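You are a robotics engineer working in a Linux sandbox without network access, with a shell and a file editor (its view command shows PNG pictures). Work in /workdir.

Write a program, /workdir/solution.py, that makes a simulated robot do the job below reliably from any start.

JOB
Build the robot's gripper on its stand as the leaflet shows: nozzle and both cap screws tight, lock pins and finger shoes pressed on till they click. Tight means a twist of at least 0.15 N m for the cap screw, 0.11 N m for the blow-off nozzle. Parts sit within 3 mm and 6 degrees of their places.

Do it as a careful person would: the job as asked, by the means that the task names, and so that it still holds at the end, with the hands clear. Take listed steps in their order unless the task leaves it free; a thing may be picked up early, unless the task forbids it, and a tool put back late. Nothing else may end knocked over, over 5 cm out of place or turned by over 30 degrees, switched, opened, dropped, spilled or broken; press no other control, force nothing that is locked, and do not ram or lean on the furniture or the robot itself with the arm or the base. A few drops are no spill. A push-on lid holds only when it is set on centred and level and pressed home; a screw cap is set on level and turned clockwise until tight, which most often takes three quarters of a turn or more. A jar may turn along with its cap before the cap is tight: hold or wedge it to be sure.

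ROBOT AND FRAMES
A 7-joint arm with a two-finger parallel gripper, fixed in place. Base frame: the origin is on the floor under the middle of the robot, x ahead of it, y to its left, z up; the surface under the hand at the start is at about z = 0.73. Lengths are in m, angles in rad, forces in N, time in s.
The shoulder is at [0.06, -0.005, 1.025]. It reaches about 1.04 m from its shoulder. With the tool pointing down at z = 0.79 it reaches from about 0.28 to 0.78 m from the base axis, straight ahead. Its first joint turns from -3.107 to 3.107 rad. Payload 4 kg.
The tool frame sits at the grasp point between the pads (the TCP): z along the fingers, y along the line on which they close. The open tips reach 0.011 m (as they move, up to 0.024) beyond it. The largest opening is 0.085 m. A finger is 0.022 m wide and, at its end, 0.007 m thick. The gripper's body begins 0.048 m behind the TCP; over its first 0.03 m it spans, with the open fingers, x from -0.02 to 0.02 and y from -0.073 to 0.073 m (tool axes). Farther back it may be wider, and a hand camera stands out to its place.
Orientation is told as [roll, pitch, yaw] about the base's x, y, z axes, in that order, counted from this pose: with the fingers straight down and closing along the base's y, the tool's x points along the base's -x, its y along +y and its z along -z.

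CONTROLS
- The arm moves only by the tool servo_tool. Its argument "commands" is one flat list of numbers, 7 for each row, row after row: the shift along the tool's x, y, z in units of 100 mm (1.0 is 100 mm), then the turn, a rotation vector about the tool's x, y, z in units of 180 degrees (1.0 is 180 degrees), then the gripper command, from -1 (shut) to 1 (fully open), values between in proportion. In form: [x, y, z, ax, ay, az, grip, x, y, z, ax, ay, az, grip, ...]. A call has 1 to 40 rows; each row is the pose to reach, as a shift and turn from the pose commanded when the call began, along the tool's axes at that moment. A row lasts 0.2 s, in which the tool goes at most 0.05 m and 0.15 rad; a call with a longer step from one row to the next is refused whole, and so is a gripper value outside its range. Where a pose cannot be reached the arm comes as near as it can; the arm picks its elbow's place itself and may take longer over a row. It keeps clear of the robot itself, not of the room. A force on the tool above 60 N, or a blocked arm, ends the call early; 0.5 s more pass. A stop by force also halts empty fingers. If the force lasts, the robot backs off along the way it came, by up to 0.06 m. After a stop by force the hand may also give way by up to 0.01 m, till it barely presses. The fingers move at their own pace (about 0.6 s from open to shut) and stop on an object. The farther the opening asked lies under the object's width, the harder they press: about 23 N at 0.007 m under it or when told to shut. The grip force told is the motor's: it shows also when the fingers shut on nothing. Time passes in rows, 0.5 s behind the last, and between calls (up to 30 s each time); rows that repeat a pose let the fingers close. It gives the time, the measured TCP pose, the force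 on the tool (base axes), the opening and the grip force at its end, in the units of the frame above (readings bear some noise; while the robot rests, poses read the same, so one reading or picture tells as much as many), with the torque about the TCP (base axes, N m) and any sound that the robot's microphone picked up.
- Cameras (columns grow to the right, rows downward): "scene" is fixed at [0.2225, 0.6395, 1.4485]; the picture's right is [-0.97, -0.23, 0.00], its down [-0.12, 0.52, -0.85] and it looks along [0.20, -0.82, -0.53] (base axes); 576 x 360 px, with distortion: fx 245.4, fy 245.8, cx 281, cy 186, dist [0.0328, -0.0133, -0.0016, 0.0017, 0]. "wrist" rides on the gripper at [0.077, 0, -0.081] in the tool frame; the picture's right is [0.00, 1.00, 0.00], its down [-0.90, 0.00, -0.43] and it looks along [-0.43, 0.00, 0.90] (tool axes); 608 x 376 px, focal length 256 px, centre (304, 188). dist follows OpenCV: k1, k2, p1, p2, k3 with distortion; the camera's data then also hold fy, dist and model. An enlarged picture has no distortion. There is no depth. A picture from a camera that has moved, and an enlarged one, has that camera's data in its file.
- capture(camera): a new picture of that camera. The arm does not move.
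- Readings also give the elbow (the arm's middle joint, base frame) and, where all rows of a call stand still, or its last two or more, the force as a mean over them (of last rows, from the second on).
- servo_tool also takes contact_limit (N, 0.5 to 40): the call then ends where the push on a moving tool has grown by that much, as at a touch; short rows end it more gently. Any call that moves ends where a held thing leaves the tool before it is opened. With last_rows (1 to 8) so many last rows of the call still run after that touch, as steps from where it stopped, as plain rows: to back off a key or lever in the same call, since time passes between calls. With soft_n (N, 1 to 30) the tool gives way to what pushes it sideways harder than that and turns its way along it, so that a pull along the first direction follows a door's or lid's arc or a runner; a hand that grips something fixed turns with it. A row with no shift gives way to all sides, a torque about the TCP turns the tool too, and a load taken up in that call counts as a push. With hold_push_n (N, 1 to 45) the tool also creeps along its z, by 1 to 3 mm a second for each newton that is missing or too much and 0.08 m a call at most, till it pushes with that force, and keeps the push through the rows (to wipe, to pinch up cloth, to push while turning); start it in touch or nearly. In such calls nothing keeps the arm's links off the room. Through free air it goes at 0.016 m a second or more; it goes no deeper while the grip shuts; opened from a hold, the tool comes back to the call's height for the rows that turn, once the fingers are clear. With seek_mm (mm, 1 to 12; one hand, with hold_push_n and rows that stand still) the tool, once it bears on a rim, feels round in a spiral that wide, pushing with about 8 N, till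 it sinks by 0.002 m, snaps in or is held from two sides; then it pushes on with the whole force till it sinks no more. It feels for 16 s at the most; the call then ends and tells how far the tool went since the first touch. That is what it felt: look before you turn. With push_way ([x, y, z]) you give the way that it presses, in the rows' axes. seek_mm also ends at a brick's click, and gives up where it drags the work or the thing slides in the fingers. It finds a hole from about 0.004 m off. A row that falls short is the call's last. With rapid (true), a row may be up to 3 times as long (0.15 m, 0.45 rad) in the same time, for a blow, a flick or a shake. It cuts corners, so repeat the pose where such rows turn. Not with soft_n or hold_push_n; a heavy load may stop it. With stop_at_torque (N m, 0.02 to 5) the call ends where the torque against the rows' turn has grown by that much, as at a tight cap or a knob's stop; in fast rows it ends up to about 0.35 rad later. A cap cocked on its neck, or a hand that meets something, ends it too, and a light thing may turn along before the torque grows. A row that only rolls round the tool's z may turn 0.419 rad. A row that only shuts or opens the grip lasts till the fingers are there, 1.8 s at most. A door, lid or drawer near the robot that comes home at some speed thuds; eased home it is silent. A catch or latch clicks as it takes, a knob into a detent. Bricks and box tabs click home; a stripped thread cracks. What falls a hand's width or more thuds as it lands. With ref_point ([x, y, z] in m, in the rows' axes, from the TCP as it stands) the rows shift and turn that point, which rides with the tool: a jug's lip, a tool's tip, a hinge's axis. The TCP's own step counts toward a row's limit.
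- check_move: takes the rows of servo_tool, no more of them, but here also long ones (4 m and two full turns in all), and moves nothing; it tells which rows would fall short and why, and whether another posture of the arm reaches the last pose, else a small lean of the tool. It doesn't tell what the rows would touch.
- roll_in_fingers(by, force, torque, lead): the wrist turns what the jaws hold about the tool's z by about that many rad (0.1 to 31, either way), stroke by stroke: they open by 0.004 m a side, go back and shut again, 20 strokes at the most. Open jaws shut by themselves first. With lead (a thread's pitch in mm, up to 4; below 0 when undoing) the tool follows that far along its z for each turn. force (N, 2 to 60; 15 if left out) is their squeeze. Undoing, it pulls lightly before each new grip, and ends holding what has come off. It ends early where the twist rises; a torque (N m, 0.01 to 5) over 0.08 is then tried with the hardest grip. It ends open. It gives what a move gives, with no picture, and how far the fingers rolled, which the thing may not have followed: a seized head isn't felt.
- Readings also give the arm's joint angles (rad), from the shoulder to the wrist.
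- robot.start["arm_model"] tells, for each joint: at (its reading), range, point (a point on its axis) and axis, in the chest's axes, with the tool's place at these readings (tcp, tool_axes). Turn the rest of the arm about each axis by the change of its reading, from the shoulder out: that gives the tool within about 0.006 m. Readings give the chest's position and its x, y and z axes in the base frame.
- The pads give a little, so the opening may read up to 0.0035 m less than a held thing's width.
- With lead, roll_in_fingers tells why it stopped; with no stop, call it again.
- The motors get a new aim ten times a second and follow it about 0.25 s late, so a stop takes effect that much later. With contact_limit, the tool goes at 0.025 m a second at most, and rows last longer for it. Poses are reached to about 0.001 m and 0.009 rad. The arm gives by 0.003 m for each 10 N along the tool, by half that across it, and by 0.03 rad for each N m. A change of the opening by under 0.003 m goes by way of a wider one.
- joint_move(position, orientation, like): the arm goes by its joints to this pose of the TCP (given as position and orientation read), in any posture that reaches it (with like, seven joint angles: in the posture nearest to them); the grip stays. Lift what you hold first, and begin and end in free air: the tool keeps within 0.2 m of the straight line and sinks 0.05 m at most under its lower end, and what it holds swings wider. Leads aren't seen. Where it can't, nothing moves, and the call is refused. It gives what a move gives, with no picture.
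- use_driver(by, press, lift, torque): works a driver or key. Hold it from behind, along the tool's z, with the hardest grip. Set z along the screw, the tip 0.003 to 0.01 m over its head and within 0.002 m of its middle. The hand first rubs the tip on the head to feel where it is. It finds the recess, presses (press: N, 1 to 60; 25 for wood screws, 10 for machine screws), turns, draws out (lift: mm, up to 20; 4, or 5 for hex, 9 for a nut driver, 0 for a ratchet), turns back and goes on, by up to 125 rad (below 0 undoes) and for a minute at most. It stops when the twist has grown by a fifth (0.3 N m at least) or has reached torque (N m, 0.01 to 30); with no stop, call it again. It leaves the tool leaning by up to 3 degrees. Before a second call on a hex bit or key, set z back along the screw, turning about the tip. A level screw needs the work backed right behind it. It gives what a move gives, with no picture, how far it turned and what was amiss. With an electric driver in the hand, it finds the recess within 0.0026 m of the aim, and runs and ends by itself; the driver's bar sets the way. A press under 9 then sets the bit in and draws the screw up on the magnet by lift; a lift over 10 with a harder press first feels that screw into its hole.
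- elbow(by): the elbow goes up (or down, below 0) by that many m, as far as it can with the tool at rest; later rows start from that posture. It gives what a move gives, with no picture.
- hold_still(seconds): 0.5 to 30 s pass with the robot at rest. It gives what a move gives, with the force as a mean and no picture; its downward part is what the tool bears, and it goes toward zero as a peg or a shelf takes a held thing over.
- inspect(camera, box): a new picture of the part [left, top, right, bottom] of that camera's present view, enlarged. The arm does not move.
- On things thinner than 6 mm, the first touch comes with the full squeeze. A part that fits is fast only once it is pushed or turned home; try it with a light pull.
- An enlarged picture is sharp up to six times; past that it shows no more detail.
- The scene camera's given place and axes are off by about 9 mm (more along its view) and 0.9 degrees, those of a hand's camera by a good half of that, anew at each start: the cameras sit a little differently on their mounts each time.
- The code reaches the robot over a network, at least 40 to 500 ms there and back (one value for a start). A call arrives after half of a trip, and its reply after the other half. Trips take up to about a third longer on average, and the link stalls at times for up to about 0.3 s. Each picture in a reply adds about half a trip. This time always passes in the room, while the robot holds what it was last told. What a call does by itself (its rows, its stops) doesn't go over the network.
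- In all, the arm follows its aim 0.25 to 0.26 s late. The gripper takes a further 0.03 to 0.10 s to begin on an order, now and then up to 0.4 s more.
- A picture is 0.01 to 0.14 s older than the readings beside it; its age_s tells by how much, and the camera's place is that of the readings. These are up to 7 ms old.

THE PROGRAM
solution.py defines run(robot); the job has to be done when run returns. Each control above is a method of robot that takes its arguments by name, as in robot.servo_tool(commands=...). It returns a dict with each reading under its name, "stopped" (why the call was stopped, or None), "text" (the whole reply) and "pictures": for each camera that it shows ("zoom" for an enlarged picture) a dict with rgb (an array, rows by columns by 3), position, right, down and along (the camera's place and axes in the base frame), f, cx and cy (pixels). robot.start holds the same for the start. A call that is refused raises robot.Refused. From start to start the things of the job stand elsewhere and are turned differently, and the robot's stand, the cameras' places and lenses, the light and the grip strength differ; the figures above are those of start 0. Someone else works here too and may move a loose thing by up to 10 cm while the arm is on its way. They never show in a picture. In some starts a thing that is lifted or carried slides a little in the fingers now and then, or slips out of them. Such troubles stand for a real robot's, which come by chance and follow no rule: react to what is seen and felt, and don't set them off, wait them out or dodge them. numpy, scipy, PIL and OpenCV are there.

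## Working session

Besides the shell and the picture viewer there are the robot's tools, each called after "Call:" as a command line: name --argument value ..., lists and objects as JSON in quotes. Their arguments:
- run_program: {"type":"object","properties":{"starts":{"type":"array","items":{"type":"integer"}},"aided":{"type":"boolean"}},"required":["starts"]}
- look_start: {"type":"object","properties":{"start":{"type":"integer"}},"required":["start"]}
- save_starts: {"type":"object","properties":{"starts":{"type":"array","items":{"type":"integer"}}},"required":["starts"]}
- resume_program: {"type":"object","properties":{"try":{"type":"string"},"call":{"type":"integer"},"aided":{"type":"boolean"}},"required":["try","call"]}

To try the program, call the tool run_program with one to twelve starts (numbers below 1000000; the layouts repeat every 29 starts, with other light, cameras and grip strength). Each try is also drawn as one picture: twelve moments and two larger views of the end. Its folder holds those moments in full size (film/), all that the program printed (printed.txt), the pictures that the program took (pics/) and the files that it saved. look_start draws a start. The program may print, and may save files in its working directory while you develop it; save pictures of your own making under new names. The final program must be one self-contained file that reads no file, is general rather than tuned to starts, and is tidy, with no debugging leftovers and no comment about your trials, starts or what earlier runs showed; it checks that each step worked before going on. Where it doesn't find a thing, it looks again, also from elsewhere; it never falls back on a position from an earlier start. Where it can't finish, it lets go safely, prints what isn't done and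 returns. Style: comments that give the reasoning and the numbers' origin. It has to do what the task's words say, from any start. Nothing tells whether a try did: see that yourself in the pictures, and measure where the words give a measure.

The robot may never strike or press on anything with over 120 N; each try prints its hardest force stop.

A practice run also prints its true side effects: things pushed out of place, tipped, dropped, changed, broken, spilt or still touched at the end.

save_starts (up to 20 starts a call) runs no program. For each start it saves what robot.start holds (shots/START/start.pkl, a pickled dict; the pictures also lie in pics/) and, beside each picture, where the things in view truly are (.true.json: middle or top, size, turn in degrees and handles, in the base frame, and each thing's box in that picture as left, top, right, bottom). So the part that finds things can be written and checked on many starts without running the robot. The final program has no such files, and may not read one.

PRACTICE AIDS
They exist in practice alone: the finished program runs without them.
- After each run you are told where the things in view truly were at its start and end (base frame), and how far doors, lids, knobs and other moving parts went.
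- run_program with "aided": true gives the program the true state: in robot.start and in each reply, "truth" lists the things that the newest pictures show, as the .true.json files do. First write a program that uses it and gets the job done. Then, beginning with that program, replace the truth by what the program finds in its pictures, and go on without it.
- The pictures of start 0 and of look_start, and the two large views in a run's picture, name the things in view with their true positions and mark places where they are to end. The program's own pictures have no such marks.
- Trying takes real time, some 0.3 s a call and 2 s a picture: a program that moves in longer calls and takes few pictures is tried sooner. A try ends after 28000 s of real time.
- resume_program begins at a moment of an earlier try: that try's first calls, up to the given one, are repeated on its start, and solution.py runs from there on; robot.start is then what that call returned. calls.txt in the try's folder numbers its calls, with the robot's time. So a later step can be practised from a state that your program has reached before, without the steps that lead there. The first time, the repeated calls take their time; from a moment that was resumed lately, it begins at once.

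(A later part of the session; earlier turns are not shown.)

```bash
cd /workdir; cat src/e_plan*
```

```text
# ---------------------------------------------------------------- planning

HOVER = 45.0        # the empty hand comes to a grip straight along its fingers from this far
LEANS = np.radians([0] + [s * a for a in (8, 15, 22, 30, 38, 45, 52, 58, 65, 72, 90, 118, 152) for s in (1, -1)])
# Per part: the middle of the faces to grip, how far the tips go past it, how far the pads may
# sit to one side, and the part's width along its y and, if it can be gripped so, along its x.
HOLDS = {PLATE: ((15.5, 0, 8.5), 5.5, 28, [54]), BODY: ((0, 0, 33), 5.5, 14, [44]),
         FINGER: ((-13, 0, 34), 8, 7, [24, 12]), SHOE: ((0, 0, 11), 6, 7, [24, 16]),
         KEY: ((0, 0, 114), 12, 7, [18, 72]), DOWEL: ((0, 0, 21), 7, 7, [10]), SCREW: ((0, 0, 22), 7, 7, [13]),
         NOZZLE: ((0, 0, 54), 9, 7, [20]), SENSOR: ((0, 0, 34), 7, 7, [14]), PIN: ((0, 0, 28), 5, 7, [16])}


def clearance(mover, things, enough=30.0):
    """The least distance from a moving thing to the bench and to the things, up to enough."""
    least = min(enough, carry(mover.pose, mover.shape.corners)[:, 2].min() - BENCH)
    rough = mover.distance(np.reshape([t.middle for t in things], (-1, 3))) - [t.shape.radius for t in things]
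    for index in np.argsort(rough):
        for a, b, points in ((mover, things[index], things[index].shape.skin), (things[index], mover, mover.shape.corners)):
            if rough[index] < least and least > 0:
                least = a.shape.nearest(carry(inv(a.pose) @ b.pose, points), least)
    return least


class Grips:
    """Ways to hold a shape round a centre: the tool's poses in the shape's frame, the widths and the costs."""

    def __init__(self, centre, poses, width, cost):
        self.centre, self.poses, self.width, self.cost = (np.array(x) for x in (centre, poses, width, cost))
        self.straight = self.poses[:, 2, 2] < -0.999
        self.centred = self.straight & (abs(self.poses[:, :2, 3] - self.centre[:2]).max(1) < 0.1)
        self.corners = np.array([carry(pose, hand_shape(width, width + 6).corners)
                                 for pose, width in zip(self.poses, self.width)], np.float32)


@functools.lru_cache(None)
def usual_grips(shape):
    centre, depth, play, widths = HOLDS[shape]
    ways = [(0, widths[0])] if shape.spins else [(k * PI / 2 + half, width) for k, width in enumerate(widths)
                                                 for half in (0, PI)]
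    return Grips(centre, *zip(*[
        (shift(*centre) @ turn(z=yaw) @ turn(y=lean + PI) @ shift(aside * play, 0, depth + deeper - tip_reach(width)),
         width, 0.3 * (lean != 0) + 0.5 * abs(aside) + 0.2 * abs(deeper) + 0.2 * (width != widths[0]))
        for yaw, width in ways for lean in LEANS for aside in (0, 0.55, -0.55, 1, -1)
        for deeper in (0, -1.5, -3, -5, -8, 3) if depth + deeper >= 2]))


def room_to_grip(tool, width, opening, things):
    """The least room, up to 4 mm, that the hand has as it comes to a grip and shuts."""
    room = 4.0
    for back in (0, 14, 30, HOVER):
        if room > 0:
            room = clearance(Thing(hand_shape(width, opening), tool @ shift(z=-back)), things, room)
    return room


class Station:
    """A pose at which a part can rest, with the cost of each way to hold it there.

    depth is how far the part slides in to get there. The costs leave out the things round about
    till confirm has looked at them.
    """

    def __init__(self, shape, pose, depth, things, allowed=True, spins=None, grips=None):
        self.shape, self.pose, self.depth, self.things, self.grips = shape, pose, depth, things, grips or usual_grips(shape)
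        spins = spins or (24 if shape.spins else 2 if shape is SHOE else 1)         # turns that change nothing
        self.poses = np.array([pose @ turn(z=2 * PI * k / spins) for k in range(spins)])
        self.way = pose[:3, 2] if pose[2, 2] > 0.6 else UP                          # the way out
        tools = self.poses[:, None] @ self.grips.poses
        lowest = np.array([(self.grips.corners @ P[2, :3].astype(np.float32)).min(1) + P[2, 3] for P in self.poses])
        tilt, roll = np.arccos(np.clip(-tools[..., 2, 2], -1, 1)), abs(tools[..., 2, 1])
        self.cost = (strain(tools) + strain(tools @ shift(z=-HOVER)) + strain(shift(*self.way * (depth + 20)) @ tools)) / 3
        self.cost += tilt ** 2 + 4 * roll
        self.cost[(lowest < BENCH + 0.5) | (tilt > 1.3) | (roll > 0.3) | np.logical_not(allowed)] = np.inf
        self.openings, self.unsettled = {}, np.ones(self.cost.shape, bool)

    def choice(self, grip):
        """The part's and the tool's pose, and the opening to come and go with."""
        spin = self.cost[:, grip].argmin()
        return self.poses[spin], self.poses[spin] @ self.grips.poses[grip], self.openings.get((spin, grip))

    def confirm(self, grip):
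        """Settles the cost of a grip among the things; tells whether it was settled before."""
        width, settled = self.grips.width[grip], True
        while np.isfinite(self.cost[:, grip].min()) and self.choice(grip)[2] is None:
            settled, spin, (pose, tool, _) = False, self.cost[:, grip].argmin(), self.choice(grip)
            prices = [(np.inf, width)]
            proven = len(self.grips.cost) == 1
            if proven or clearance(Thing(hand_shape(width + 1, width + 12), tool), [Thing(self.shape, pose)]) > 0.2:
                # Wide open fingers forgive a poor aim, narrow ones fit into tight places.
                for opening, price in ((width + 12, 0.0), (width + 6, 0.4)):
                    if min(prices)[0] > 0.4:
                        room = room_to_grip(tool, width, opening, self.things)
                        prices.append((price + 0.3 * (4 - room) if room >= 0.5 else np.inf, opening))
            price, self.openings[spin, grip] = min(prices)
            self.cost[spin, grip] += price
            self.unsettled[spin, grip] = False
            if len(self.openings) > 2500:           # so many blocked grips leave little hope for the others
                self.cost[self.unsettled] = np.inf
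        return settled

    def suits(self, grip):
        self.confirm(grip)
        return bool(np.isfinite(self.cost[:, grip].min()))


def route(stations, goals=1):
    """The cheapest chain of (station, grip, next station) from the first station to one of the last goals, or None."""
    while goals:
        best = np.array([station.cost.min(0) for station in stations], np.float32)
        pairs = best[:, None] + (best + stations[0].grips.cost.astype(np.float32))
        length, before = dijkstra(pairs.min(2) + 4.0, indices=0, return_predecessors=True)     # 4 for each new grip
        hops, b = [], len(stations) - goals + length[-goals:].argmin()
        if not np.isfinite(length[b]):
            break
        while b:
            hops.insert(0, (stations[before[b]], pairs[before[b], b].argmin(), stations[b]))
            b = before[b]
        if all([station.confirm(grip) for a, grip, b in hops for station in (a, b)]):
            return hops
    return None


def best_grip(station):
    """The cheapest grip at a station."""
    hops = route([station, station])
    if not hops:
        raise Trouble(f"the fingers do not get to the {station.shape.name}")
    return hops[0][1]


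def free_spots(shape, stand, things):
    """The two roomiest and handiest places on the bench before the stand."""
    spots = carry(stand.pose, np.mgrid[-300:381:40, -230:-100:40, 0:1].reshape(3, -1).T)
    room = np.min([t.distance(spots + 10 * UP) for t in things], axis=0) - np.hypot(*(shape.high.max(0) - shape.middle)[:2])
    price = np.maximum(90 - room, 0) + abs(np.linalg.norm((spots - SHOULDER)[:, :2], axis=1) - 500) / 4
    spots = [spots[k] for k in np.argsort(price) if room[k] > 15]
    return spots[:1] + [spot for spot in spots if np.linalg.norm(spot - spots[0]) > 150][:1]


def on_the_bench(shape, rest, spots, things, **options):
    """Stations at these spots for a shape that rests like this, turned all ways."""
    rest = at_rest(shape, rest @ shift(*-shape.middle))
    return [Station(shape, shift(*spot) @ turn(z=yaw) @ rest, 0, things, **options)
            for spot in spots for yaw in np.arange(0, 2 * PI, PI / 4)]


def parking(shape, stand, tray, things, **options):
    """Stations at which to set a part down for a while: the tray's holes for thin ones, else the bench."""
    name = SCREW.name if shape is KEY else shape.name
    if name not in TRAY_HOLES:
        return on_the_bench(shape, np.eye(4), free_spots(shape, stand, things), things, **options)
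    holes, _, depth = TRAY_HOLES[name]
    # A part that has entered its hole slides down the rest by itself; the key is led to the bottom.
    depth = depth if shape is KEY else 6
    poses = [tray.pose @ shift(x, y, 28 - depth) @ turn(z=yaw) for x, y in holes
             for yaw in np.arange(0, 2 * PI, PI / 4 if shape is KEY else 2 * PI)]
    return [Station(shape, pose, depth, things, **options) for pose in poses
            if clearance(Thing(shape, shift(z=depth) @ pose), [t for t in things if t is not tray]) > 3]


def resting(part, things):
    """The station at which a part rests now; its depth is how far the part must rise to come free."""
    way = part.pose[:3, 2] if part.pose[2, 2] > 0.6 else UP
    depth = next((d for d in range(0, 46, 3)
                  if clearance(Thing(part.shape, shift(*way * (d + 2)) @ part.pose), things, 1) >= 1), 45)
    return Station(part.shape, part.pose, depth, things)


def plan(start, goal, stand, tray):
    """The hops from start to goal, by way of parking places if need be. With no goal, any of these will do."""
    hops = route([start, goal]) if goal else None
    if not hops:
        upright = parking(start.shape, stand, tray, start.things)
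        goals = [goal] if goal else upright
        hops = route([start, *upright * bool(goal), *goals], len(goals))
    if not hops:
        spots = free_spots(start.shape, stand, start.things)[:1]
        lying = [station for rest in SIGNS[start.shape][3] if abs(rest[2, 2]) < 0.3
                 for station in on_the_bench(start.shape, rest, spots, start.things)]
        hops = route([start, *lying, *upright * bool(goal), *goals], len(goals))
    return hops


def pinch(part, things, random):
    """For a part that no usual grip gets at: a station with any grip that lifts it, or None.

    Grips are drawn at random and the best of them are varied. They may use a pad's corner alone,
    or come askew, for the shutting fingers turn a loose part square.
    """
    shape = part.shape
    skin = shape.surface(max(0.7, shape.radius / 40))

    def under_pads(tips, border):
        local = carry(inv(tips), skin)
        inside = np.minimum(11 - abs(local[:, 0]), -local[:, 2])
        return local[inside > -border], inside[inside > -border]

    def judge(numbers, to_beat):
        yaw, lean, roll, x, z, play = numbers
        tips = inv(part.pose) @ shift(*part.middle) @ turn(z=yaw) @ turn(y=PI + lean) @ turn(x=roll) @ shift(x, 0, z)
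        across = tips[:3, 1]
        normal = unit(across * ((1, 1, 0) if shape.spins and abs(across[2]) < 0.7 else abs(across) == abs(across).max()))
        askew, points = angle_between(across, normal), under_pads(tips, 1)[0]
        if askew > 0.65 or abs(roll) > 0.3 or not len(points):
            return np.inf, None
        low, high = points.min(0), points.max(0)
        centre, opening = carry(tips, (low + high) / 2), round(high[1] - low[1] + 2 * play)
        tips = tips @ shift(y=(low[1] + high[1]) / 2)
        square = shift(*centre) @ turn(*unit(np.cross(across, normal)) * askew) @ shift(*-centre) @ tips
        points, inside = under_pads(square, 0)
        if not len(points) or max(opening, np.ptp(points[:, 1])) > WIDEST:
            return np.inf, None
        y = points[:, 1]
        width, ends = round(np.ptp(y)), (y > y.max() - 0.1, y < y.min() + 0.1)
        grip = square @ shift(0, (y.max() + y.min()) / 2, -tip_reach(width))
        tool = part.pose @ tips @ shift(z=-tip_reach(width))
        # Each margin guards against an aim that is off by a millimetre or so.
        margins = [min(inside[end].max() for end in ends) - 2.5, play - 1]
        lever = np.linalg.norm((carry(part.pose, centre) - part.middle)[:2])
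        cost = (strain(np.array([tool, tool @ shift(z=-HOVER), shift(z=HOVER) @ tool])).mean() + 0.3 * lean ** 2
                + 2 * askew + lever / 40 + 3 * np.exp(-np.array(margins)).sum())
        if cost >= to_beat or clearance(Thing(hand_shape(opening, opening), tool), [part]) < 1:
            return np.inf, None
        margins.append(room_to_grip(tool, width, opening, things))
        return cost + 3 * np.exp(-margins[-1]), (min(margins), tool, grip, centre, width, opening)

    spread = np.array([PI, 1.2, 0.2, 11 + shape.radius / 3, shape.radius / 2 + 6, 2])
    draws = spread * random.uniform(-1, 1, (2000, 6)) + (0, 0, 0, 0, 0, 3.5)
    results = []
    for cost, numbers in sorted(((judge(n, 20)[0], n) for n in draws), key=lambda draw: draw[0])[:8]:
        for share in np.geomspace(0.15, 0.01, 160):
            trial = numbers + share * spread * random.normal(size=6) * (0.5, 1, 3, 1, 1, 2) * (random.random(6) < 0.5)
            cost, numbers = min((cost, numbers), (judge(trial, cost)[0], trial), key=lambda draw: draw[0])
        results.append(judge(numbers, np.inf))
    results = [result for result in results if result[1] and result[1][0] > 0.3]
    if not results:
        return None
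    _, tool, grip, centre, width, opening = min(results, key=lambda result: result[0])[1]
    station = Station(shape, tool @ inv(grip), resting(part, things).depth, things, spins=1,
                      grips=Grips(centre, [grip], [width], [0.0]))
    station.cost[:], station.openings, station.way = 0.0, {(0, 0): opening}, UP
    return station


def rescue(part, things, stand, random):
    """The hop that takes a part from a tight or far place to a free one, resting as it does now; or None."""
    start = pinch(part, things, random)
    for pose in (part.pose, start.pose) if start else ():
        ends = on_the_bench(part.shape, shift(*-pose[:3, 3]) @ pose, free_spots(part.shape, stand, things), things,
                            spins=1, grips=start.grips)
        if hops := route([start, *ends], len(ends)):
            return hops
    return None


def path(A, B, opening, held, things):
    """Poses that take the tool from A to B clear of the things, or None. held has its pose in the tool's frame."""
    movers = [Thing(hand_shape(round(opening), round(opening)), np.eye(4)), *([held] if held else [])]

    def room(T, enough):
        return min(clearance(Thing(m.shape, T @ m.pose), things, enough) for m in movers)

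    def raised(T, height):
        lowest = min(carry(T @ m.pose, m.shape.corners)[:, 2].min() for m in movers)
        outward = unit((T[:3, 3] - SHOULDER) * (1, 1, 0))
        tries = (shift(*UP * max(BENCH + height - lowest, 0) + outward * k * s) @ T for k in range(0, 200, 15) for s in (-1, 1))
        return next((U for U in tries if np.isfinite(strain(U))), T)

    best, chosen = -np.inf, None
    ends = [(T, min(room(T, 20), 20)) for T in (A, B)]
    # A part that has not been seen yet is 85 mm tall at the most, so only short ways stay lower.
    for height in (0, 95, 140, 190, 240, 300)[gap(A, B)[0] > 70:]:
        up, over = raised(A, height), raised(B, height)
        poses = (straight(A, up, 35) + [up]) * (gap(A, up)[0] > 1) + swing(up, over) + (swing(over, B) if gap(over, B)[0] > 1 else [])
        worst = np.inf
        for T in [T for P, Q in zip([A] + poses, poses) for T in straight(P, Q, 18)]:
            # The arm cuts corners, so 20 mm are wanted, less only near ends that have less.
            wanted = min(20, *(have + 0.15 * gap(end, T)[0] - 2 for end, have in ends))
            worst = min(worst, room(T, wanted + 1) - wanted, room(T, 1.0) * 100)
            if worst < best:
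                break
        if worst > best:
            best, chosen = worst, poses
        if best >= 0:
            break
    return chosen if best > -10 else None


def view_poses(point, distance, lean, up):
    """Tool poses from which the camera sees the point above the fingers, the nearest to the wish first.

    lean is how far the line of sight goes sideways for each mm down; up is the way that the picture's top points.
    """
    outward = unit((point - SHOULDER) * (1, 1, 0))
    changes = itertools.product(np.arange(-0.5, 1.2, 0.1), np.arange(-0.9, 0.91, 0.3), (1, 0.85, 0.7, 1.3))
    for tilt, roll, share in sorted(changes, key=lambda c: abs(c[0]) + 0.5 * abs(c[1]) + 1.5 * abs(1 - c[2])):
        along = unit(np.tan(tilt) * outward + lean - UP)
        camera = frame(np.cross(along, up), along, point - along * max(distance * share, min(distance, 200)))
        T = camera @ turn(z=roll) @ turn(x=-0.15) @ inv(Camera.MOUNT)
        if strain(T) < 0.6:
            yield T
```

```bash
cd /workdir; cat src/f_hand*
```

```text
# ---------------------------------------------------------------- looking and handling

PARTS = {PLATE: 1, BODY: 1, NOZZLE: 1, SHOE: 2, SENSOR: 2, PIN: 2, FINGER: 2, SCREW: 2, DOWEL: 2}


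class Held(Thing):
    """A part in the fingers, with its pose in the tool's frame."""

    def __init__(self, part, pose, centre, width, opening):
        super().__init__(part.shape, pose)
        self.part, self.centre, self.width, self.opening = part, centre, width, opening

    @property
    def grips(self):
        return Grips(self.centre, [inv(self.pose)], [self.width], [0.0])


def alike(pose, thing):
    """The key looks the same turned by half a turn; of the two poses, the one nearer to the thing's."""
    return pose @ turn(z=PI) if thing.shape is KEY and pose[:3, 0] @ thing.pose[:3, 0] < 0 else pose


class Eyes:
    """Finds the things with the wrist camera and keeps their places."""

    def __init__(self, robot):
        self.robot, self.arm = robot, Arm(robot)
        self.lens = robot.start["pictures"]["wrist"]
        self.camera = None
        self.things = []        # all that stands somewhere
        self.loose = []         # the parts among them that are still to be mounted
        self.held = None
        self.random = np.random.default_rng(0)

    def others(self, thing):
        return [t for t in self.things if t is not thing]

    def forget(self, part):
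        self.things, self.loose = self.others(part), [t for t in self.loose if t is not part]

    def go(self, T, opening=None):
        """Takes the tool through the air to T."""
        arm = self.arm
        for _ in range(3):
            poses = path(arm.aim, T, arm.width if self.held else max(opening or 0, arm.width), self.held, self.things)
            if poses is None:
                raise Trouble("there is no free way for the hand")
            arrived = arm.follow(poses + [T, T], opening)
            self.feel()
            if arm.raise_elbow(0.45 if arrived else 0.1):
                arrived = arrived and arm.move(T, rest=2)
            if arrived:
                return
        raise Trouble(f"the arm did not get there ({arm.stopped or 'it fell short'})")

    def feel(self):
        """Checks that what was in the hand still is."""
        if self.held and self.arm.width < self.held.opening - 4:
            part = self.held.part
            part.pose, part.belief, self.held = self.arm.pose @ self.held.pose, 0.0, None
            part.pose = supported(part, self.things)
            self.things.append(part)
            raise Trouble(f"the {part.shape.name} has left the fingers")

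    def shoot(self, points=None, margin=0.0):
        """A picture from where the camera is: all of it, or enlarged round the points."""
        if points is None:
            picture = self.robot.capture(camera="wrist")["pictures"]["wrist"]
        else:
            local = carry(inv(self.arm.pose @ Camera.MOUNT @ self.camera.error), points)
            depth, size = np.maximum(local[:, 2:], 40), np.array(self.lens["rgb"].shape[1::-1])
            pixels = (self.lens["cx"], self.lens["cy"]) + self.lens["f"] * local[:, :2] / depth
            border = max(margin * self.lens["f"] / depth.mean(), 8)
            low = np.clip(pixels.min(0) - border, 0, size - 40)
            high = np.clip(pixels.max(0) + border, low + 40, size)
            picture = self.robot.inspect(camera="wrist", box=[int(x) for x in (*low, *high)])["pictures"]["zoom"]
        self.camera = self.camera or Camera(picture["rgb"])
        return View(picture, self.camera, self.arm.width)

    def look(self, point, points, distance, lean=(0, 0, 0), up=None, margin=0.0):
        """Goes to look at a point and gives the view in a list, which is empty if there is no way to."""
        up = unit((point - SHOULDER) * (1, 1, 0)) if up is None else up
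        for T in view_poses(point, distance, np.array(lean), up):
            if clearance(Thing(hand_shape(WIDEST, WIDEST), T), self.things) >= 25:
                self.go(T, WIDEST)
                return [self.shoot(points, margin)]
        return []

    def explore(self):
        """Finds the stand, the camera's error, and all the other things."""
        self.things, self.loose = [], []
        for azimuth in (-0.3, 0.4, -1.0, 1.1):
            outward = np.array([np.cos(azimuth), np.sin(azimuth), 0])
            T = next(view_poses(SHOULDER * (1, 1, 0) + BENCH * UP + 600 * outward, 520, np.zeros(3), outward))
            if not self.camera:
                self.arm.unfold(T)
            self.go(T, WIDEST)
            found = search(STAND, [self.shoot()], [], 1)
            if found and found[0].belief > 0.4:
                break
        else:
            raise Trouble("the stand is not to be seen")
        self.stand = found[0]
        self.things.append(self.stand)
        views = self.calibrate()
        self.things.append(find_leaflet(views, self.stand, self.things))
        self.tray, self.key, self.holder = (self.find(shape, views) for shape in (TRAY, KEY, HOLDER))
        self.key_home = frame(self.key.pose[:3, 0], UP, carry(self.holder.pose, (0, 0, 4)))
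        for shape, count in PARTS.items():
            self.loose += self.discover(shape, views, count)

    def calibrate(self):
        """Finds how the camera sits on its mount, from views of the stand that differ in all ways.

        Only views with the stand off their middle tell the camera's roll from the stand's turn, so
        a wide view and those of a survey count too. These are returned.
        """
        X, Y = self.stand.pose[:3, 0], self.stand.pose[:3, 1]
        close, offsets, leeway = [], [], (20, 20, 5, 0.002, 0.002, 1)
        for distance, lean, up in ((340, 0.6 * Y, Y), (260, 0.35 * X, Y + 2 * X), (420, 0 * X, Y + 2 * X),
                                   (300, 0 * X, Y), (260, -0.35 * X, Y - 2 * X), (280, -0.35 * Y, Y)):
            for view in self.look(self.stand.middle, carry(self.stand.pose, STAND.corners), distance, lean, up, 18):
                close.append(view)
                offsets.append((view.hand.pose - self.arm.pose)[:3, 3])
        fit(self.stand, close, [], 14, leeway, calibrate=True)
        views = self.look(carry(self.stand.pose, (0, 190, 0)), None, 520, up=Y) + self.survey()
        if [fit(self.stand, close + views, [], reach, leeway, calibrate=True) for reach in (5, 2)][-1] < SURE:
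            raise Trouble("the views of the stand do not agree")
        # The tool's readings, the camera's places and the bench's height differ by a millimetre or so.
        rise = (BENCH - self.stand.pose[2, 3]) * UP
        self.stand.pose = frame(self.stand.pose[:3, 0], UP, self.stand.pose[:3, 3] + rise)
        self.camera.rise += rise[2]
        self.arm.rebase(np.mean(offsets, axis=0) + rise)
        return views

    def survey(self, spots=None):
        """Views from above of these spots, or of all the bench round the stand; each overlaps the next by half."""
        if spots is None:
            spots = carry(self.stand.pose, [(x, y, 0) for row, y in enumerate((250, 90, -70, -230))
                                            for x in (-360, -160, 40, 240, 440)[::(-1) ** row]])
        field = np.array([(-210, -125, 0), (210, -125, 0), (210, 125, 0), (-210, 125, 0)]) @ self.stand.pose[:3, :3].T
        return [view for spot in spots for view in self.look(spot, spot + field, 440, up=self.stand.pose[:3, 1])]

    def discover(self, shape, views, wanted):
        """Up to so many new things of a shape. Doubtful ones count only after a close look."""
        kept = []
        for thing in search(shape, views, self.things, wanted, lambda p: np.linalg.norm((p - SHOULDER)[:2]) < 1000)[:wanted + 3]:
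            if len(kept) < wanted and all(np.linalg.norm(t.middle - thing.middle) > shape.radius / 2 for t in kept):
                self.things.append(thing)
                resting_pose = supported(thing, self.others(thing))
                if thing.belief > SURE and thing.upright and gap(resting_pose, thing.pose)[0] < 4:
                    thing.pose = resting_pose
                    kept.append(thing)
                elif self.examine(thing):
                    kept.append(thing)
                else:
                    self.forget(thing)
        return kept

    def find(self, shape, views=(), near=None):
        """A new thing of a shape: from these views, else round the point near, else anywhere."""
        found = self.discover(shape, views, 1)
        if not found and near is not None:
            near = near * (1, 1, 0) + BENCH * UP
            found = self.discover(shape, self.survey(near + np.outer((-60, 0, 60), self.stand.pose[:3, 1] + self.stand.pose[:3, 0])), 1)
        found = found or self.discover(shape, self.survey(), 1)
        if not found:
            raise Trouble(f"the {shape.name} is not to be seen")
        return found[0]

    def close_views(self, thing, choice=0):
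        """A view of the thing from above, and one from the side from which the least of it is hidden (choice 1: the other)."""
        middle, corners = thing.middle, carry(thing.pose, thing.shape.corners)
        distance, outward = 170 + 1.2 * thing.shape.radius, unit((middle - SHOULDER) * (1, 1, 0))
        points = thing.skin()[::7]

        def hidden(lean):
            eye = middle - unit(lean - UP) * distance
            return np.mean(cast(self.others(thing), eye, unit(points - eye))[0] < np.linalg.norm(points - eye, axis=1))

        side = sorted((0.55 * np.cross(UP, outward) * s + 0.15 * outward for s in (1, -1)), key=hidden)[choice]
        return [view for lean in (0 * side, side) for view in self.look(middle, corners, distance, lean, margin=16)]

    def measure(self, thing, views, others, rise=4.0):
        """Fits a thing that is about where it was thought to be, and up to rise higher or lower; it may lean."""
        axis = thing.pose[:3, abs(thing.pose[2, :3]).argmax()]
        level, middle = abs(axis[2]) > 0.99, thing.middle
        upward = axis * np.sign(axis[2])
        squared = shift(*middle) @ turn(*unit(np.cross(upward, UP)) * angle_between(upward, UP)) @ shift(*-middle) @ thing.pose
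        tries = []
        for tilt, pose in ((0.002, squared), (0.1, thing.pose))[not level:]:
            trial = Thing(thing.shape, pose)
            score = belief(trial, views, others, 4, leeway=(20, 20, rise, tilt, tilt, 1))
            # Resting straight is exact where it holds, so a lean has to be plain to be believed.
            doubt = 0.08 + (abs(trial.pose[2, :3]).max() > np.cos(0.035))
            tries.append((score - doubt * (level and tilt == 0.1), score, trial.pose))
        _, thing.belief, thing.pose = max(tries, key=lambda t: t[0])

    def measure_at_rest(self, thing, views, others):
        """Fits a loose thing. What is under it tells its height better than the views do, unless it is propped up."""
        self.measure(thing, views, others)
        resting_thing = Thing(thing.shape, supported(thing, others))
        sunk = (resting_thing.pose - thing.pose)[2, 3]
        self.measure(resting_thing, views, others, rise=0.05)
        if resting_thing.belief > thing.belief * (0.7 if abs(sunk) < 2.5 or (sunk > 0 and thing.upright) else 1):
            thing.pose, thing.belief = resting_thing.pose, resting_thing.belief

    def examine(self, thing):
        """Looks closely at a loose thing and puts its pose right; tells whether it is there."""
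        views, others = self.close_views(thing), self.others(thing)
        self.measure_at_rest(thing, views, others)
        for rival in search(thing.shape, views, others, 1)[:1] if thing.belief < 0.6 else ():
            if np.linalg.norm(rival.middle - thing.middle) < 40:
                self.measure_at_rest(rival, views, others)
                if rival.belief > thing.belief:
                    thing.pose, thing.belief = alike(rival.pose, thing), rival.belief
        if thing.shape is SHOE and thing.belief > 0.35:
            self.find_hollow(thing, views)
        return thing.belief > 0.35

    def find_hollow(self, shoe, views):
        """Tells a shoe's foot from its top, by a look at one of them."""
        poses = shoe.pose, shoe.pose @ shift(z=19) @ UPSIDE_DOWN
        for pose, reverse in (poses, poses[::-1]):
            foot, inward = pose[:3, 3], pose[:3, 2]
            if abs(inward[2]) < 0.5:
                views = self.look(foot, carry(pose, SHOE.corners), 200, 0.9 * inward, margin=10)
            for view in views:
                eye = view.pose[:3, 3]
                free = cast(self.others(shoe), eye, unit(foot - eye)[None])[0][0] > np.linalg.norm(foot - eye)
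                if free and unit(foot - eye) @ inward > 0.3:
                    shoe.pose = pose if hollow(pose, view) else reverse
                    return


class Hands(Eyes):
    """Takes parts up and sets them down."""

    def fetch(self, part, goal=None):
        """Takes a part in hand with a grip that suits the station that goal(things) gives, or any parking place.

        Returns the station and the grip. On the way the part may be set down and gripped anew.
        """
        misses = 0
        for _ in range(10):
            if misses > 3:
                break
            if not (part.belief and self.examine(part)):
                self.find_again(part)
            others = self.others(part)
            # Every third miss gives a grip of another kind its chance.
            hops = misses % 3 < 2 and plan(resting(part, others), goal and goal(others), self.stand, self.tray)
            last = hops and len(hops) == 1
            hops = hops or rescue(part, others, self.stand, self.random)
            if not hops or not self.pick(part, *hops[0][:2]):
                misses += 1
                continue
            _, grip, end = hops[0]
            if last:
                return end, grip
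            self.lower(end, grip)
            self.release(end, grip)
            misses = 0
        raise Trouble(f"the {part.shape.name} could not be taken up")

    def find_again(self, part):
        self.things = self.others(part)
        found = self.find(part.shape, near=part.middle)
        part.pose, self.things = alike(found.pose, part), self.others(found) + [part]
        self.examine(part)

    def reach(self, part, station, grip):
        """Brings the open fingers round a part. Gives the pose that they will leave it in, or None."""
        arm, (pose, tool, opening) = self.arm, station.choice(grip)
        self.go(tool @ shift(z=-HOVER), opening)
        # A last look, since someone may have moved the part while the arm was on its way.
        view = self.shoot(carry(part.pose, part.shape.corners), 10)
        outline = Outline(part, view, station.things)
        if len(outline.points) > 15 and outline.agreement() < 0.15:
            return None
        arm.move(tool @ shift(z=-25), step=12, contact_limit=6)
        if arm.settle(tool @ shift(z=-20), contact_limit=6):
            if arm.follow([tool @ shift(z=-back) for back in (15, 11, 8, 6, 4, 2, 1, 0, 0, 0)], contact_limit=6):
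                if gap(arm.pose, tool)[0] > 1.2:
                    arm.aim = arm.pose
                    arm.move(tool, rest=2, contact_limit=6)
        if gap(arm.pose, tool)[0] < 3:
            return pose
        arm.move(tool @ shift(z=-HOVER), step=12)
        return None

    def pick(self, part, station, grip):
        """Grips a part and lifts it free; tells whether that worked."""
        arm, grips, opening = self.arm, station.grips, station.choice(grip)[2]
        pose = self.reach(part, station, grip)
        if pose is None:
            return False
        arm.follow([arm.aim], 0)
        if grips.width[grip] - 4 < arm.width < opening - 2:
            self.held = Held(part, self.squared(inv(arm.pose) @ pose, grips, grip), grips.centre, grips.width[grip], arm.width)
            self.things = self.others(part)
            lifted = arm.move(shift(*station.way * (station.depth + 8)) @ arm.aim, step=5, contact_limit=20)
            self.feel()
            if lifted:
                return True
        self.let_go(opening)
        return False

    @staticmethod
    def squared(seen, grips, grip):
        """A part's pose in the shut fingers: they centre and square it, and leave it three freedoms of six."""
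        planned = inv(grips.poses[grip])
        centre = carry(planned, grips.centre)
        offset = (carry(seen, grips.centre) - centre) * (1, 0, 1)
        return shift(*centre + offset) @ turn(y=rotation_vector(seen @ inv(planned))[1]) @ shift(*-centre) @ planned

    def check_hold(self):
        """Looks whether the part has slid in the fingers, and allows for it."""
        held = self.held
        view = self.shoot(carry(self.arm.pose @ held.pose, held.shape.corners), 10)
        tool = view.hand.pose
        part = Thing(held.shape, tool @ held.pose)
        agreement = fit(part, [view], self.things, 5, (1, 0.1, 2.5, 0.003, 0.03, 0.003), tool[:3, :3])
        # One view places a small part to some 2 mm, so less than that is no slide.
        if agreement > 0.4 and gap(inv(tool) @ part.pose, held.pose)[0] > 2.5:
            held.pose = inv(tool) @ part.pose

    def sight_tip(self):
        """Finds the held key's tip, which a small pivot in the fingers moves far.

        One view cannot tell its height from its place, so it first touches the tray.
        """
        arm, held, tray = self.arm, self.held, self.tray
        spots = carry(tray.pose, np.mgrid[-70:71:10, 30:51:10, 28:29].reshape(3, -1).T)
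        room = np.minimum(np.min([t.distance(spots) for t in self.others(tray)], axis=0), 40)
        spots = spots[np.argsort(np.linalg.norm(spots - tray.middle, axis=1) / 100 - room)]
        stations = (Station(KEY, shift(*spot), 0, self.things, spins=12, grips=held.grips) for spot in spots[:6])
        station = next((s for s in stations if s.suits(0)), None)
        if station is None:
            return
        pose, tool, _ = station.choice(0)
        self.go(shift(z=15) @ tool)
        arm.move(shift(z=-10) @ tool, step=1.5, contact_limit=2)
        arm.press(-UP, 2, 4)
        held.pose = held.pose @ shift(z=-self.height(station))
        arm.move(shift(z=25) @ tool, rest=2)
        self.feel()
        view = self.shoot((arm.pose @ held.pose)[None, :3, 3], 18)
        tip = find_tip(view.hand.pose @ held.pose, view)
        if tip is not None:
            tip = carry(inv(view.hand.pose), tip)
            held.pose = frame(held.pose[:3, 0], carry(held.pose, HOLDS[KEY][0]) - tip, tip)

    def tap(self, part, force):
        """Pushes on a part's top with the shut fingers; tells how much higher it is than its pose has it."""
        arm = self.arm
        station = Station(part.shape, part.pose, 0, self.others(part), usual_grips(part.shape).straight)
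        tool = station.choice(best_grip(station))[1]
        tool = shift(z=part.skin()[:, 2].max() + tip_reach(0) - tool[2, 3]) @ tool
        self.go(shift(z=15) @ tool, 0)
        arm.move(shift(z=-10) @ tool, step=1.5, contact_limit=3)
        arm.press(-UP, force, 4 + force // 4)
        rise = (arm.pose - tool)[2, 3]
        arm.move(shift(z=30) @ arm.aim, step=10)
        return rise

    def height(self, station):
        """How far the held part still is from a station."""
        return ((self.arm.pose @ self.held.pose) - station.pose)[:3, 3] @ station.way

    def lower(self, station, grip):
        """Brings the held part down to a station, into its hole if it has one."""
        arm, pose, way, depth = self.arm, station.choice(grip)[0], station.way, station.depth

        def tool(height):
            return shift(*way * height) @ pose @ inv(self.held.pose)

        if self.held.shape is KEY and depth:
            self.sight_tip()
        self.go(tool(depth + 20))
        if self.held.shape is not KEY:
            self.check_hold()
        arm.move(tool(depth + 5), step=6, contact_limit=5)
        arm.settle(tool(depth + 5), contact_limit=5)
        # Short rows keep the first touch gentle; the chamfers lead a part in from about half a mm off.
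        arm.move(tool(-3), step=1.5, contact_limit=7)
        self.feel()
        entered = max(3.5, depth - 5) if depth else 6.0
        if depth and self.height(station) > entered:
            arm.press(-way, 5, 6)
        if depth and self.height(station) > entered:
            arm.press(-way, 10, 2, seek_mm=4)
        self.feel()
        if self.height(station) > entered:
            raise Trouble(f"the {self.held.shape.name} stays {self.height(station):.0f} mm above its place")
        if depth > 6 and self.height(station) > 3:
            arm.press(-way, 10, 8)

    def let_go(self, opening):
        """Opens the fingers and draws them back."""
        arm = self.arm
        if self.held:
            self.held.part.pose = arm.pose @ self.held.pose
            self.things.append(self.held.part)
        self.held = None
        arm.follow([arm.aim], opening)
        arm.move(arm.aim @ shift(z=-HOVER), step=12, contact_limit=15)

    def release(self, station, grip):
        """Lets go at a station; in a hole of the tray the part slides to the bottom."""
        part = self.held.part
        self.let_go(station.choice(grip)[2])
        if station.depth and self.tray.distance(station.pose[None, :3, 3])[0] < 0:
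            part.pose = supported(Thing(part.shape, station.choice(grip)[0]), [self.tray])

    def set_down(self):
        """Parks the held part: upright if the grip allows, else on the bench as it hangs."""
        held, stand = self.held, self.stand
        hanging = self.arm.pose @ held.pose
        for stations in (parking(held.shape, stand, self.tray, self.things, grips=held.grips),
                         on_the_bench(held.shape, shift(*-hanging[:3, 3]) @ hanging, free_spots(held.shape, stand, self.things),
                                      self.things, spins=1, grips=held.grips)):
            for station in sorted(stations, key=lambda s: s.cost.min()):
                if station.suits(0):
                    self.lower(station, 0)
                    return self.release(station, 0)
        raise Trouble(f"there is no place to set the {held.shape.name} down")

    def free_hand(self):
        """After trouble: sets down what is held and takes the hand up, as far as that can be done."""
        arm = self.arm
        for _ in range(3):
            try:
                arm.aim = arm.pose
                if not self.held:
                    return self.let_go(min(arm.width + 8, WIDEST))
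                arm.move(shift(z=25) @ arm.aim, step=3, contact_limit=20)
                self.feel()
                return self.set_down()
            except (Trouble, self.robot.Refused):
                pass
        # With no way to a free place, the part goes straight down till it bears on something.
        arm.move(shift(z=BENCH - arm.pose[2, 3]) @ arm.pose, step=3, contact_limit=5)
        self.let_go(min(arm.width + 8, WIDEST))
```

```bash
cd /workdir; cat src/g_job*; cat dev/mock.py; cat dev/record.py
```

```text
# ---------------------------------------------------------------- the job

# The leaflet's parts in their order: the shape, what it sits on, its pose on that, and how far it slides in.
SIDES = {"left": -1, "right": 1}
STEPS = {"plate": (PLATE, "stand", shift(z=40), 10),
         **{f"{side} dowel": (DOWEL, "plate", shift(38 * s, -11, 4), 10) for side, s in SIDES.items()},
         "body": (BODY, "plate", shift(z=14), 16),
         **{f"{side} screw": (SCREW, "body", shift(66 * s, 0, -3), 11) for side, s in SIDES.items()},
         "nozzle": (NOZZLE, "plate", shift(97.5, 0, 9), 5),
         **{f"{side} sensor": (SENSOR, "body", shift(24 * s, -33, 10), 16) for side, s in SIDES.items()},
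         **{f"{side} finger": (FINGER, "body", turn(z=PI * (s < 0)) @ shift(33, 0, 46), 7) for side, s in SIDES.items()},
         **{f"{side} pin": (PIN, f"{side} finger", shift(9, 0, -6), 18) for side in SIDES},
         **{f"{side} shoe": (SHOE, f"{side} finger", shift(-13, 0, 44), 12) for side in SIDES}}
LEAD = 1.25 / (2 * PI)      # an M8 screw sinks so many mm for each rad, 7 mm in all
BACKLASH = 0.07             # the key turns so far to either side in the socket


class Job(Hands):
    def __init__(self, robot):
        super().__init__(robot)
        self.parts = {}         # by the names of the steps
        self.tight = set()      # the names of the screws that are

    def work(self):
        """The steps in their order, as (what, action)."""
        steps = [("finding the things", self.explore), ("clearing the stand", self.clear)]
        for name in STEPS:
            steps.append((f"mounting the {name}", functools.partial(self.mount, name)))
            if name == "right screw":
                steps += [("tightening the screws", self.tighten_screws), ("putting the key back", self.put_back)]
            if name == "nozzle":
                steps.append(("tightening the nozzle", self.tighten_nozzle))
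        return steps

    def build(self):
        steps = self.work()
        for index, (what, action) in enumerate(steps):
            for _ in range(6):
                try:
                    action()
                    break
                except (Trouble, self.robot.Refused) as trouble:
                    print(f"Trouble with {what}: {trouble}.")
                    self.free_hand()
            else:
                print("Not done: " + ", ".join(what for what, _ in steps[index:]) + ".")
                break
        self.arm.move(shift(z=40) @ self.arm.aim, contact_limit=10)

    def clear(self):
        """Parks the parts that lie on the plate, or where the gripper will hem them in."""
        built = {"stand": self.stand}
        for name, (shape, base, pose, _) in STEPS.items():
            built[name] = Thing(shape, built[base].pose @ pose)
        gripper = list(built.values())[1:]
        for part in sorted((t for t in self.loose if t.shape is not PLATE), key=lambda t: -t.pose[2, 3]):
            if not part.belief:
                self.find_again(part)
            lifted = [Thing(PLATE, shift(z=z) @ t.pose) for t in self.loose if t.shape is PLATE for z in (8, 22)]
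            column = [Thing(part.shape, shift(z=z) @ part.pose) for z in (15, 40, 65)]
            if (clearance(Thing(part.shape, shift(z=4) @ part.pose), lifted, 1) < 0.5
                    or min(clearance(t, gripper, 12) for t in column) < 11):
                station, grip = self.fetch(part)
                self.lower(station, grip)
                self.release(station, grip)

    def next_part(self, shape):
        parts = [t for t in self.loose if t.shape is shape] or [self.find(shape)]
        part = max(parts, key=lambda t: t.belief + t.upright)
        self.loose = [t for t in self.loose if t is not part]
        return part

    def sits(self, part):
        """Looks whether a part sits where it was put, and notes how it has used its play."""
        pose, views = part.pose, []
        # The job allows 3 mm and 6 degrees, of which some is left for the error of the look.
        # A screw that is not yet turned in may lean farther.
        slack = 1.8 if part.shape is SCREW else 1.0
        for side in (0, 1):
            seen = Thing(part.shape, pose)
            views += self.close_views(part, side)
            self.measure(seen, views, self.others(part))
            offset = np.linalg.norm((seen.middle - part.middle) * (1, 1, 0.8))
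            angle = angle_between(seen.pose[:3, 2], UP) if part.shape.spins else gap(seen.pose, pose)[1]
            if seen.belief > 0.3 and offset < 2.5 * slack and angle < 0.09 * slack:
                part.pose = frame(seen.pose[:3, 0], UP, (*seen.middle[:2], 0)) @ shift(*-part.shape.middle[:2], pose[2, 3])
                return True
        return False

    def mount(self, name):
        shape, below, pose, depth = STEPS[name]
        base = self.parts.get(below, self.stand)
        if name not in self.parts:
            self.parts[name] = self.next_part(shape)
        elif base is not self.stand and not self.sits(base):
            # What went wrong has moved the part below too. It can be set anew while nothing else is on it.
            if not any(STEPS[other][1] == below for other in self.parts if other != name):
                self.mount(below)
        part, pose = self.parts[name], base.pose @ pose
        station, grip = self.fetch(part, lambda things: Station(shape, pose, depth, things, usual_grips(shape).straight))
        snaps, clicks = shape in (PIN, SHOE), self.arm.clicks
        self.lower(station, grip)
        if snaps and self.arm.clicks == clicks:
            self.arm.press(-UP, 22, 10)         # more would push the part through the fingers
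        self.release(station, grip)
        part.pose = station.choice(grip)[0]
        if snaps and self.arm.clicks == clicks and self.tap(part, 40) > 1.2 and self.arm.clicks == clicks:
            raise Trouble(f"the {shape.name} does not click")
        if not (snaps and self.arm.clicks > clicks or self.sits(part)):
            raise Trouble(f"the {shape.name} is not seen at its place")

    def tighten_screws(self):
        names = [f"{side} screw" for side in SIDES if f"{side} screw" not in self.tight]
        for name in names:
            screw = self.parts[name]
            screw.pose = shift(z=self.tap(screw, 4)) @ screw.pose
            if not -2.5 < (carry(screw.pose, (0, 0, 26)) - self.seat(name))[2] < 9.5:
                self.mount(name)
                raise Trouble(f"the {name} did not stand in its thread")
            views = self.close_views(screw)
            self.measure(screw, views, self.others(screw), rise=0.05)
            if screw.belief < 0.3:
                raise Trouble(f"the {name} is not seen")
            yaw = socket_heading(screw, views[0])
            screw.pose = frame((np.cos(yaw), np.sin(yaw), 0), screw.pose[:3, 2], screw.pose[:3, 3])
        # A hand that leans by over 30 degrees cannot swing far round the key.
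        self.fetch(self.key, lambda things: Station(KEY, shift(*self.seat(names[0]) + 8 * UP), 0, things,
                                                    usual_grips(KEY).poses[:, 2, 2] < -0.85, spins=12))
        self.sight_tip()
        for name in names:
            self.drive(self.parts[name], self.seat(name))
            self.tight.add(name)

    def seat(self, name):
        """Where the middle of a screw's top is when it is tight."""
        return carry(self.parts["body"].pose @ STEPS[name][2], (0, 0, 26 - 7))

    def key_at(self, point, yaw, rise=0.0):
        """The tool's pose that has the key upright, with its tip so far above the point."""
        return shift(*point + rise * UP) @ turn(z=yaw) @ inv(self.held.pose)

    def key_yaw(self, near):
        return near + (heading(self.arm.pose @ self.held.pose) - near + PI) % (2 * PI) - PI

    def drive(self, screw, seat):
        """Turns a screw tight in strokes round the key, which need not lie along the tool's axis."""
        arm, top, socket = self.arm, carry(screw.pose, (0, 0, 26)), heading(screw.pose)
        yaws = np.arange(0, 4 * PI, PI / 24)
        within = np.isfinite(strain(np.array([self.key_at(seat, yaw, 5) for yaw in yaws])))
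        arc = max((list(yaws[list(run)]) for fine, run in itertools.groupby(range(96), within.__getitem__) if fine),
                  key=len, default=[0])
        first, last = min(arc[-1], arc[0] + 5.2), arc[0]
        if first - last < 2:
            raise Trouble("the arm cannot swing the key")
        start = first - (first - socket) % (PI / 3)
        self.go(self.key_at(top, start, 20))
        while top[2] > seat[2] - 3:
            self.enter(top, start)
            tip = np.r_[seat[:2], (arm.pose @ self.held.pose)[2, 3]]

            def turning(a, b, step):
                poses = [self.key_at(tip, yaw, (yaw - start) * LEAD) for yaw in np.linspace(a, b, 2 + int(abs(a - b) / step))]
                return straight(arm.aim, poses[1]) + poses[2:]

            # A fast stroke runs on after its stop, so that only feels for the seat. From there a slow one
            # goes on to 0.24 N m, which leaves a margin over the 0.15 asked for.
            arm.follow(turning(start, last, 0.135), stop_at_torque=0.12)
            yaw, tight = self.key_yaw((start + last) / 2), False
            if "torque" in arm.stopped:
                arm.follow(turning(yaw, yaw + BACKLASH, 0.1))
                arm.follow(turning(yaw + BACKLASH, yaw - 0.65, 0.02), stop_at_torque=0.24)
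                yaw, tight = self.key_yaw(yaw), "torque" in arm.stopped
            self.feel()
            socket, top = yaw + BACKLASH, np.r_[seat[:2], top[2] - max(start - yaw - BACKLASH, 0) * LEAD]
            screw.pose = shift(*top - 26 * UP)
            out = turning(yaw, socket, 0.1) + [self.key_at(top, socket, rise) for rise in (-3, 0, 3, 6, 6, 6)]
            if tight:
                arm.follow(out + [self.key_at(top, socket, rise) for rise in (15, 25)])
                if top[2] > seat[2] + 2.5:
                    raise Trouble(f"the screw binds {top[2] - seat[2]:.0f} mm above its seat")
                screw.pose = shift(*seat - 26 * UP)
                return
            start = first - (first - socket) % (PI / 3)
            back = np.linspace(socket, start, 2 + int(abs(start - socket) / 0.145))[1:]
            arm.follow(out + [self.key_at(top, yaw, 6) for yaw in back])
            arm.raise_elbow(0.6)
        raise Trouble("the screw does not come tight")

    def enter(self, top, yaw):
        """Sets the key into a screw's socket. There it sinks by 5 mm, but by 2 mm only if the flats don't match."""
        arm = self.arm

        def off(rise):
            return (arm.pose @ self.held.pose)[:3, 3] - top - rise * UP

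        for attempt in range(4):
            if attempt == 2:
                self.sight_tip()
                self.go(self.key_at(top, yaw, 20))
            for _ in range(4):
                arm.move(self.key_at(top, yaw, 3), step=8, rest=2)
                if (abs(off(3)) < (0.6, 0.6, 1.5)).all():
                    break
                arm.aim = shift(*off(3)) @ arm.aim
            arm.move(self.key_at(top, yaw, -7), step=1.2, contact_limit=4)
            for twists in ([0] * 4, [0.1, 0.2, 0.1, 0, -0.1, -0.2, -0.1, 0, 0]):
                if off(0)[2] > -4:
                    tip = off(0) + top
                    arm.press(-UP, 5, [shift(*tip) @ turn(z=twist) @ shift(*-tip) @ arm.aim for twist in twists])
            self.feel()
            if -8.5 < off(0)[2] < -3.5:
                return
            arm.move(shift(z=-off(6)[2]) @ arm.aim, step=4)
        raise Trouble("the key does not go into the screw")

    def put_back(self):
        station, grip = self.held and Station(KEY, self.key_home, 30, self.things, grips=self.held.grips), 0
        if not (station and station.suits(grip)):
            if self.held:
                self.set_down()
            station, grip = self.fetch(self.key, lambda things: Station(KEY, self.key_home, 30, things))
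        self.lower(station, grip)
        self.release(station, grip)
        self.key.pose = self.key_home
        if not self.examine(self.key) or gap(self.key.pose, self.key_home)[0] > 8:
            raise Trouble("the key is not seen in its holder")

    def tighten_nozzle(self):
        nozzle = self.parts["nozzle"]
        station = Station(NOZZLE, nozzle.pose, 0, self.others(nozzle), usual_grips(NOZZLE).centred)
        grip = best_grip(station)
        if self.reach(nozzle, station, grip) is None:
            raise Trouble("the fingers do not get round the nozzle")
        # 0.16 N m leaves a margin over the 0.11 asked for; the thread's pitch is 1.5 mm.
        for _ in range(4):
            self.arm.control("roll_in_fingers", by=31, force=15, torque=0.16, lead=1.5)
            if "rose to the torque" in self.arm.stopped:
                break
        else:
            raise Trouble(f"the nozzle did not come tight ({self.arm.stopped})")
        self.let_go(station.choice(grip)[2])
        nozzle.pose[2, 3] = self.parts["plate"].pose[2, 3] + 3
        if not self.sits(nozzle):
            raise Trouble("the nozzle is not seen at its place")


def run(robot):
    Job(robot).build()
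"""kinematic stand-in for the robot: catches Python errors and planning gaps. usage: mock.py start [opt=val]"""
import sys,os,time,json,numpy as np,cv2
sys.path.insert(0,'/workdir/dev')
import p2,glob
src=''.join(open(f).read() for f in sorted(glob.glob('/workdir/src/*.py')))+open('/workdir/dev/record.py').read()+open('/workdir/dev/t_job.py').read()+"".join(open("/workdir/dev/"+a).read() for a in sys.argv[2:] if "=" not in a)
start=int(sys.argv[1]); d=f'/tmp/mock/{start}'; os.makedirs(d,exist_ok=True); os.chdir(d); open('sol.py','w').write(src)
TH0=p2.prep(start)
exec(compile(src,d+'/sol.py','exec'),globals())
for a in (a for a in sys.argv[2:] if "=" in a): OPT[a.split('=')[0]]=eval(a.split('=')[1])
TH=[Thing(SHAPES_[t.shape.name],t.pose) for t in TH0]
for t in TH:
    if abs(t.pose[2,3]-730)<1.1: t.pose[2,3]=730
mid=(LOOKS[:,:2]+LOOKS[:,2:4])/2; g=LOOKS[:,6]+np.log(MAT_RGB+8).mean()-mid.sum(1)/3
RGB=np.vstack([np.clip(np.exp(np.c_[g+mid[:,0],g,g+mid[:,1]])-8,0,255),[[25,25,25]]]); RGB[MAT]=MAT_RGB
class Mock:
    class Refused(Exception): pass
    def __init__(s):
        s.T=shift(506,-197,1046); s.T[:3,:3]=FINGERS_DOWN; s.w=85.; s.held=None; s.t=0; s.start=s.reply(); s.start['pictures']={'wrist':s.pic(256.5,304,188,608,376)}
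    def reply(s,stopped=None,text=''):
        return {'position':s.T[:3,3]/1000,'orientation':Rotation.from_matrix(s.T[:3,:3]@FINGERS_DOWN).as_euler('xyz'),'joint angles':[0]*7,'gripper_width':s.w/1000,'contact_force':[0,0,0],'wrist_torque':[0,0,0],'stopped':stopped,'text':text,'time':s.t}
    def pic(s,f,cx,cy,w,h):
        C=s.T@Camera.MOUNT; u,v=np.meshgrid(np.arange(w),np.arange(h)); r=unit(np.c_[(u.ravel()+.5-cx)/f,(v.ravel()+.5-cy)/f,np.ones(w*h)])@C[:3,:3].T
        m=np.concatenate([cast(TH,C[:3,3],q)[1] for q in np.array_split(r,8)])
        rgb=cv2.GaussianBlur(RGB[m].reshape(h,w,3),(0,0),.7)+np.random.normal(0,1.5,(h,w,3))
        return dict(rgb=np.clip(rgb,0,255).astype(np.uint8),f=f,cx=cx,cy=cy,position=C[:3,3]/1000,right=C[:3,0],down=C[:3,1],along=C[:3,2])
    def capture(s,camera): return {'pictures':{'wrist':s.pic(256.5,304,188,608,376)},'text':''}
    def inspect(s,camera,box):
        l,t,r,b=box; assert 0<=l<r<=608 and 0<=t<b<=376,box; k=min(6,480/max(r-l,b-t)); return {'pictures':{'zoom':s.pic(256.5*k,(304-l)*k,(188-t)*k,int((r-l)*k),int((b-t)*k))},'text':''}
    def joint_move(s,position,orientation,like):
        s.T=shift(*np.array(position)*1000); s.T[:3,:3]=Rotation.from_euler('xyz',orientation).as_matrix()@FINGERS_DOWN; return s.reply()
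    def use_driver(s,**k):
        t=min((t for t in TH if t.shape is SCREW),key=lambda t:np.linalg.norm(t.middle-s.held.pose[:3,3])); t.pose[2,3]=774; return s.reply('the twist has grown')
    def roll_in_fingers(s,**k): [t for t in TH if t.shape is NOZZLE][0].pose[2,3]=773; return s.reply('the twist at the wrist rose to the torque asked for')
    def hold_still(s,**k): return s.reply()
    def servo_tool(s,commands,**o):
        rows=np.reshape(commands,(-1,7)); assert 1<=len(rows)<=40; A=s.T; worst=9
        for r in rows:
            T=A@shift(*r[:3]*100)@turn(*r[3:6]*PI); a,b=gap(s.T,T); assert a<=50.01 and b<=.1501,(a,b); assert abs(r[6])<=1; s.T=T; s.t+=.2; w=(r[6]+1)*42.5
            if s.held: s.held.pose=T@s.rel
            if s.held and w>s.w:
                t=s.held; s.held=None; t.pose=shift(z=3)@t.pose; p=carry(inv(TH[1].pose),t.pose[:3,3])
                if t.shape.name in TRAY_HOLES and TH[1].distance(t.pose[None,:3,3])[0]<0: t.pose[2,3]=758-TRAY_HOLES[t.shape.name][2]
            if not s.held and w<s.w:
                for t in TH[3:]:
                    q=carry(inv(T),t.skin()); q=q[(abs(q[:,0])<11)&(q[:,2]<tip_reach(20))&(q[:,2]>-20)&(abs(q[:,1])<s.w/2)]
                    if len(q) and w<np.ptp(q[:,1]): s.held,s.rel,s.w=t,inv(T)@t.pose,np.ptp(q[:,1])-1
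            if not s.held: s.w=w
            worst=min(worst,clearance(Thing(hand_shape(round(s.w),round(s.w)),T),[t for t in TH if t is not s.held],2))
        if worst<-.5: log('   !! hand collides',worst)
        if np.isinf(strain(s.T)): log('   !! out of reach')
        s.t+=.6; return s.reply(text='sound: a click' if o.get('hold_push_n',0)>15 else '')
run(Mock())


# ---- development only: log every call for offline replay
KNOWN_ = {'', 'chest axes', 'position', 'mean force', 'chest position', 'contact_force', 'gripper_width', 'joint angles', "joints allow a turn about the tool's z of", 'grip_force', 'elbow', 'orientation', 'time', 'wrist_torque'}
class Recorder:
    def __init__(s, robot):
        import pickle
        s.p = pickle; s.r = robot; s.start = robot.start; s.Refused = robot.Refused; s.f = open('log.pkl', 'wb'); s.n = 0; s.t = 0; s.truth = []; s.log = None
        s.note('start', {}, robot.start)
    def note(s, name, kw, r):
        q = dict(r); q['pictures'] = {c: {k: v for k, v in p.items() if k != 'rgb'} for c, p in r.get('pictures', {}).items()}
        s.p.dump((name, kw, q), s.f); s.f.flush(); s.last = r; s.t = r.get('time', s.t)
        if q['pictures']: s.truth = r.get('truth', [])
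        odd = [l for l in r.get('text', '').split('\n') if name not in ('inspect', 'capture') and l.split(':')[0] not in KNOWN_]
        if s.log and name != 'elbow' and (odd or 'refused' in r or name in ('use_driver', 'roll_in_fingers') or 'seek_mm' in kw):
            s.log('   .', name, {k: v for k, v in kw.items() if k not in ('commands', 'push_way')}, '|', ' | '.join(odd), r.get('refused', ''))
    def __getattr__(s, name):
        def call(**kw):
            s.n += 1
            try: r = getattr(s.r, name)(**kw)
            except s.Refused as e:
                s.note(name, kw, {'refused': str(e)}); raise
            s.note(name, kw, r); return r
        return call
```

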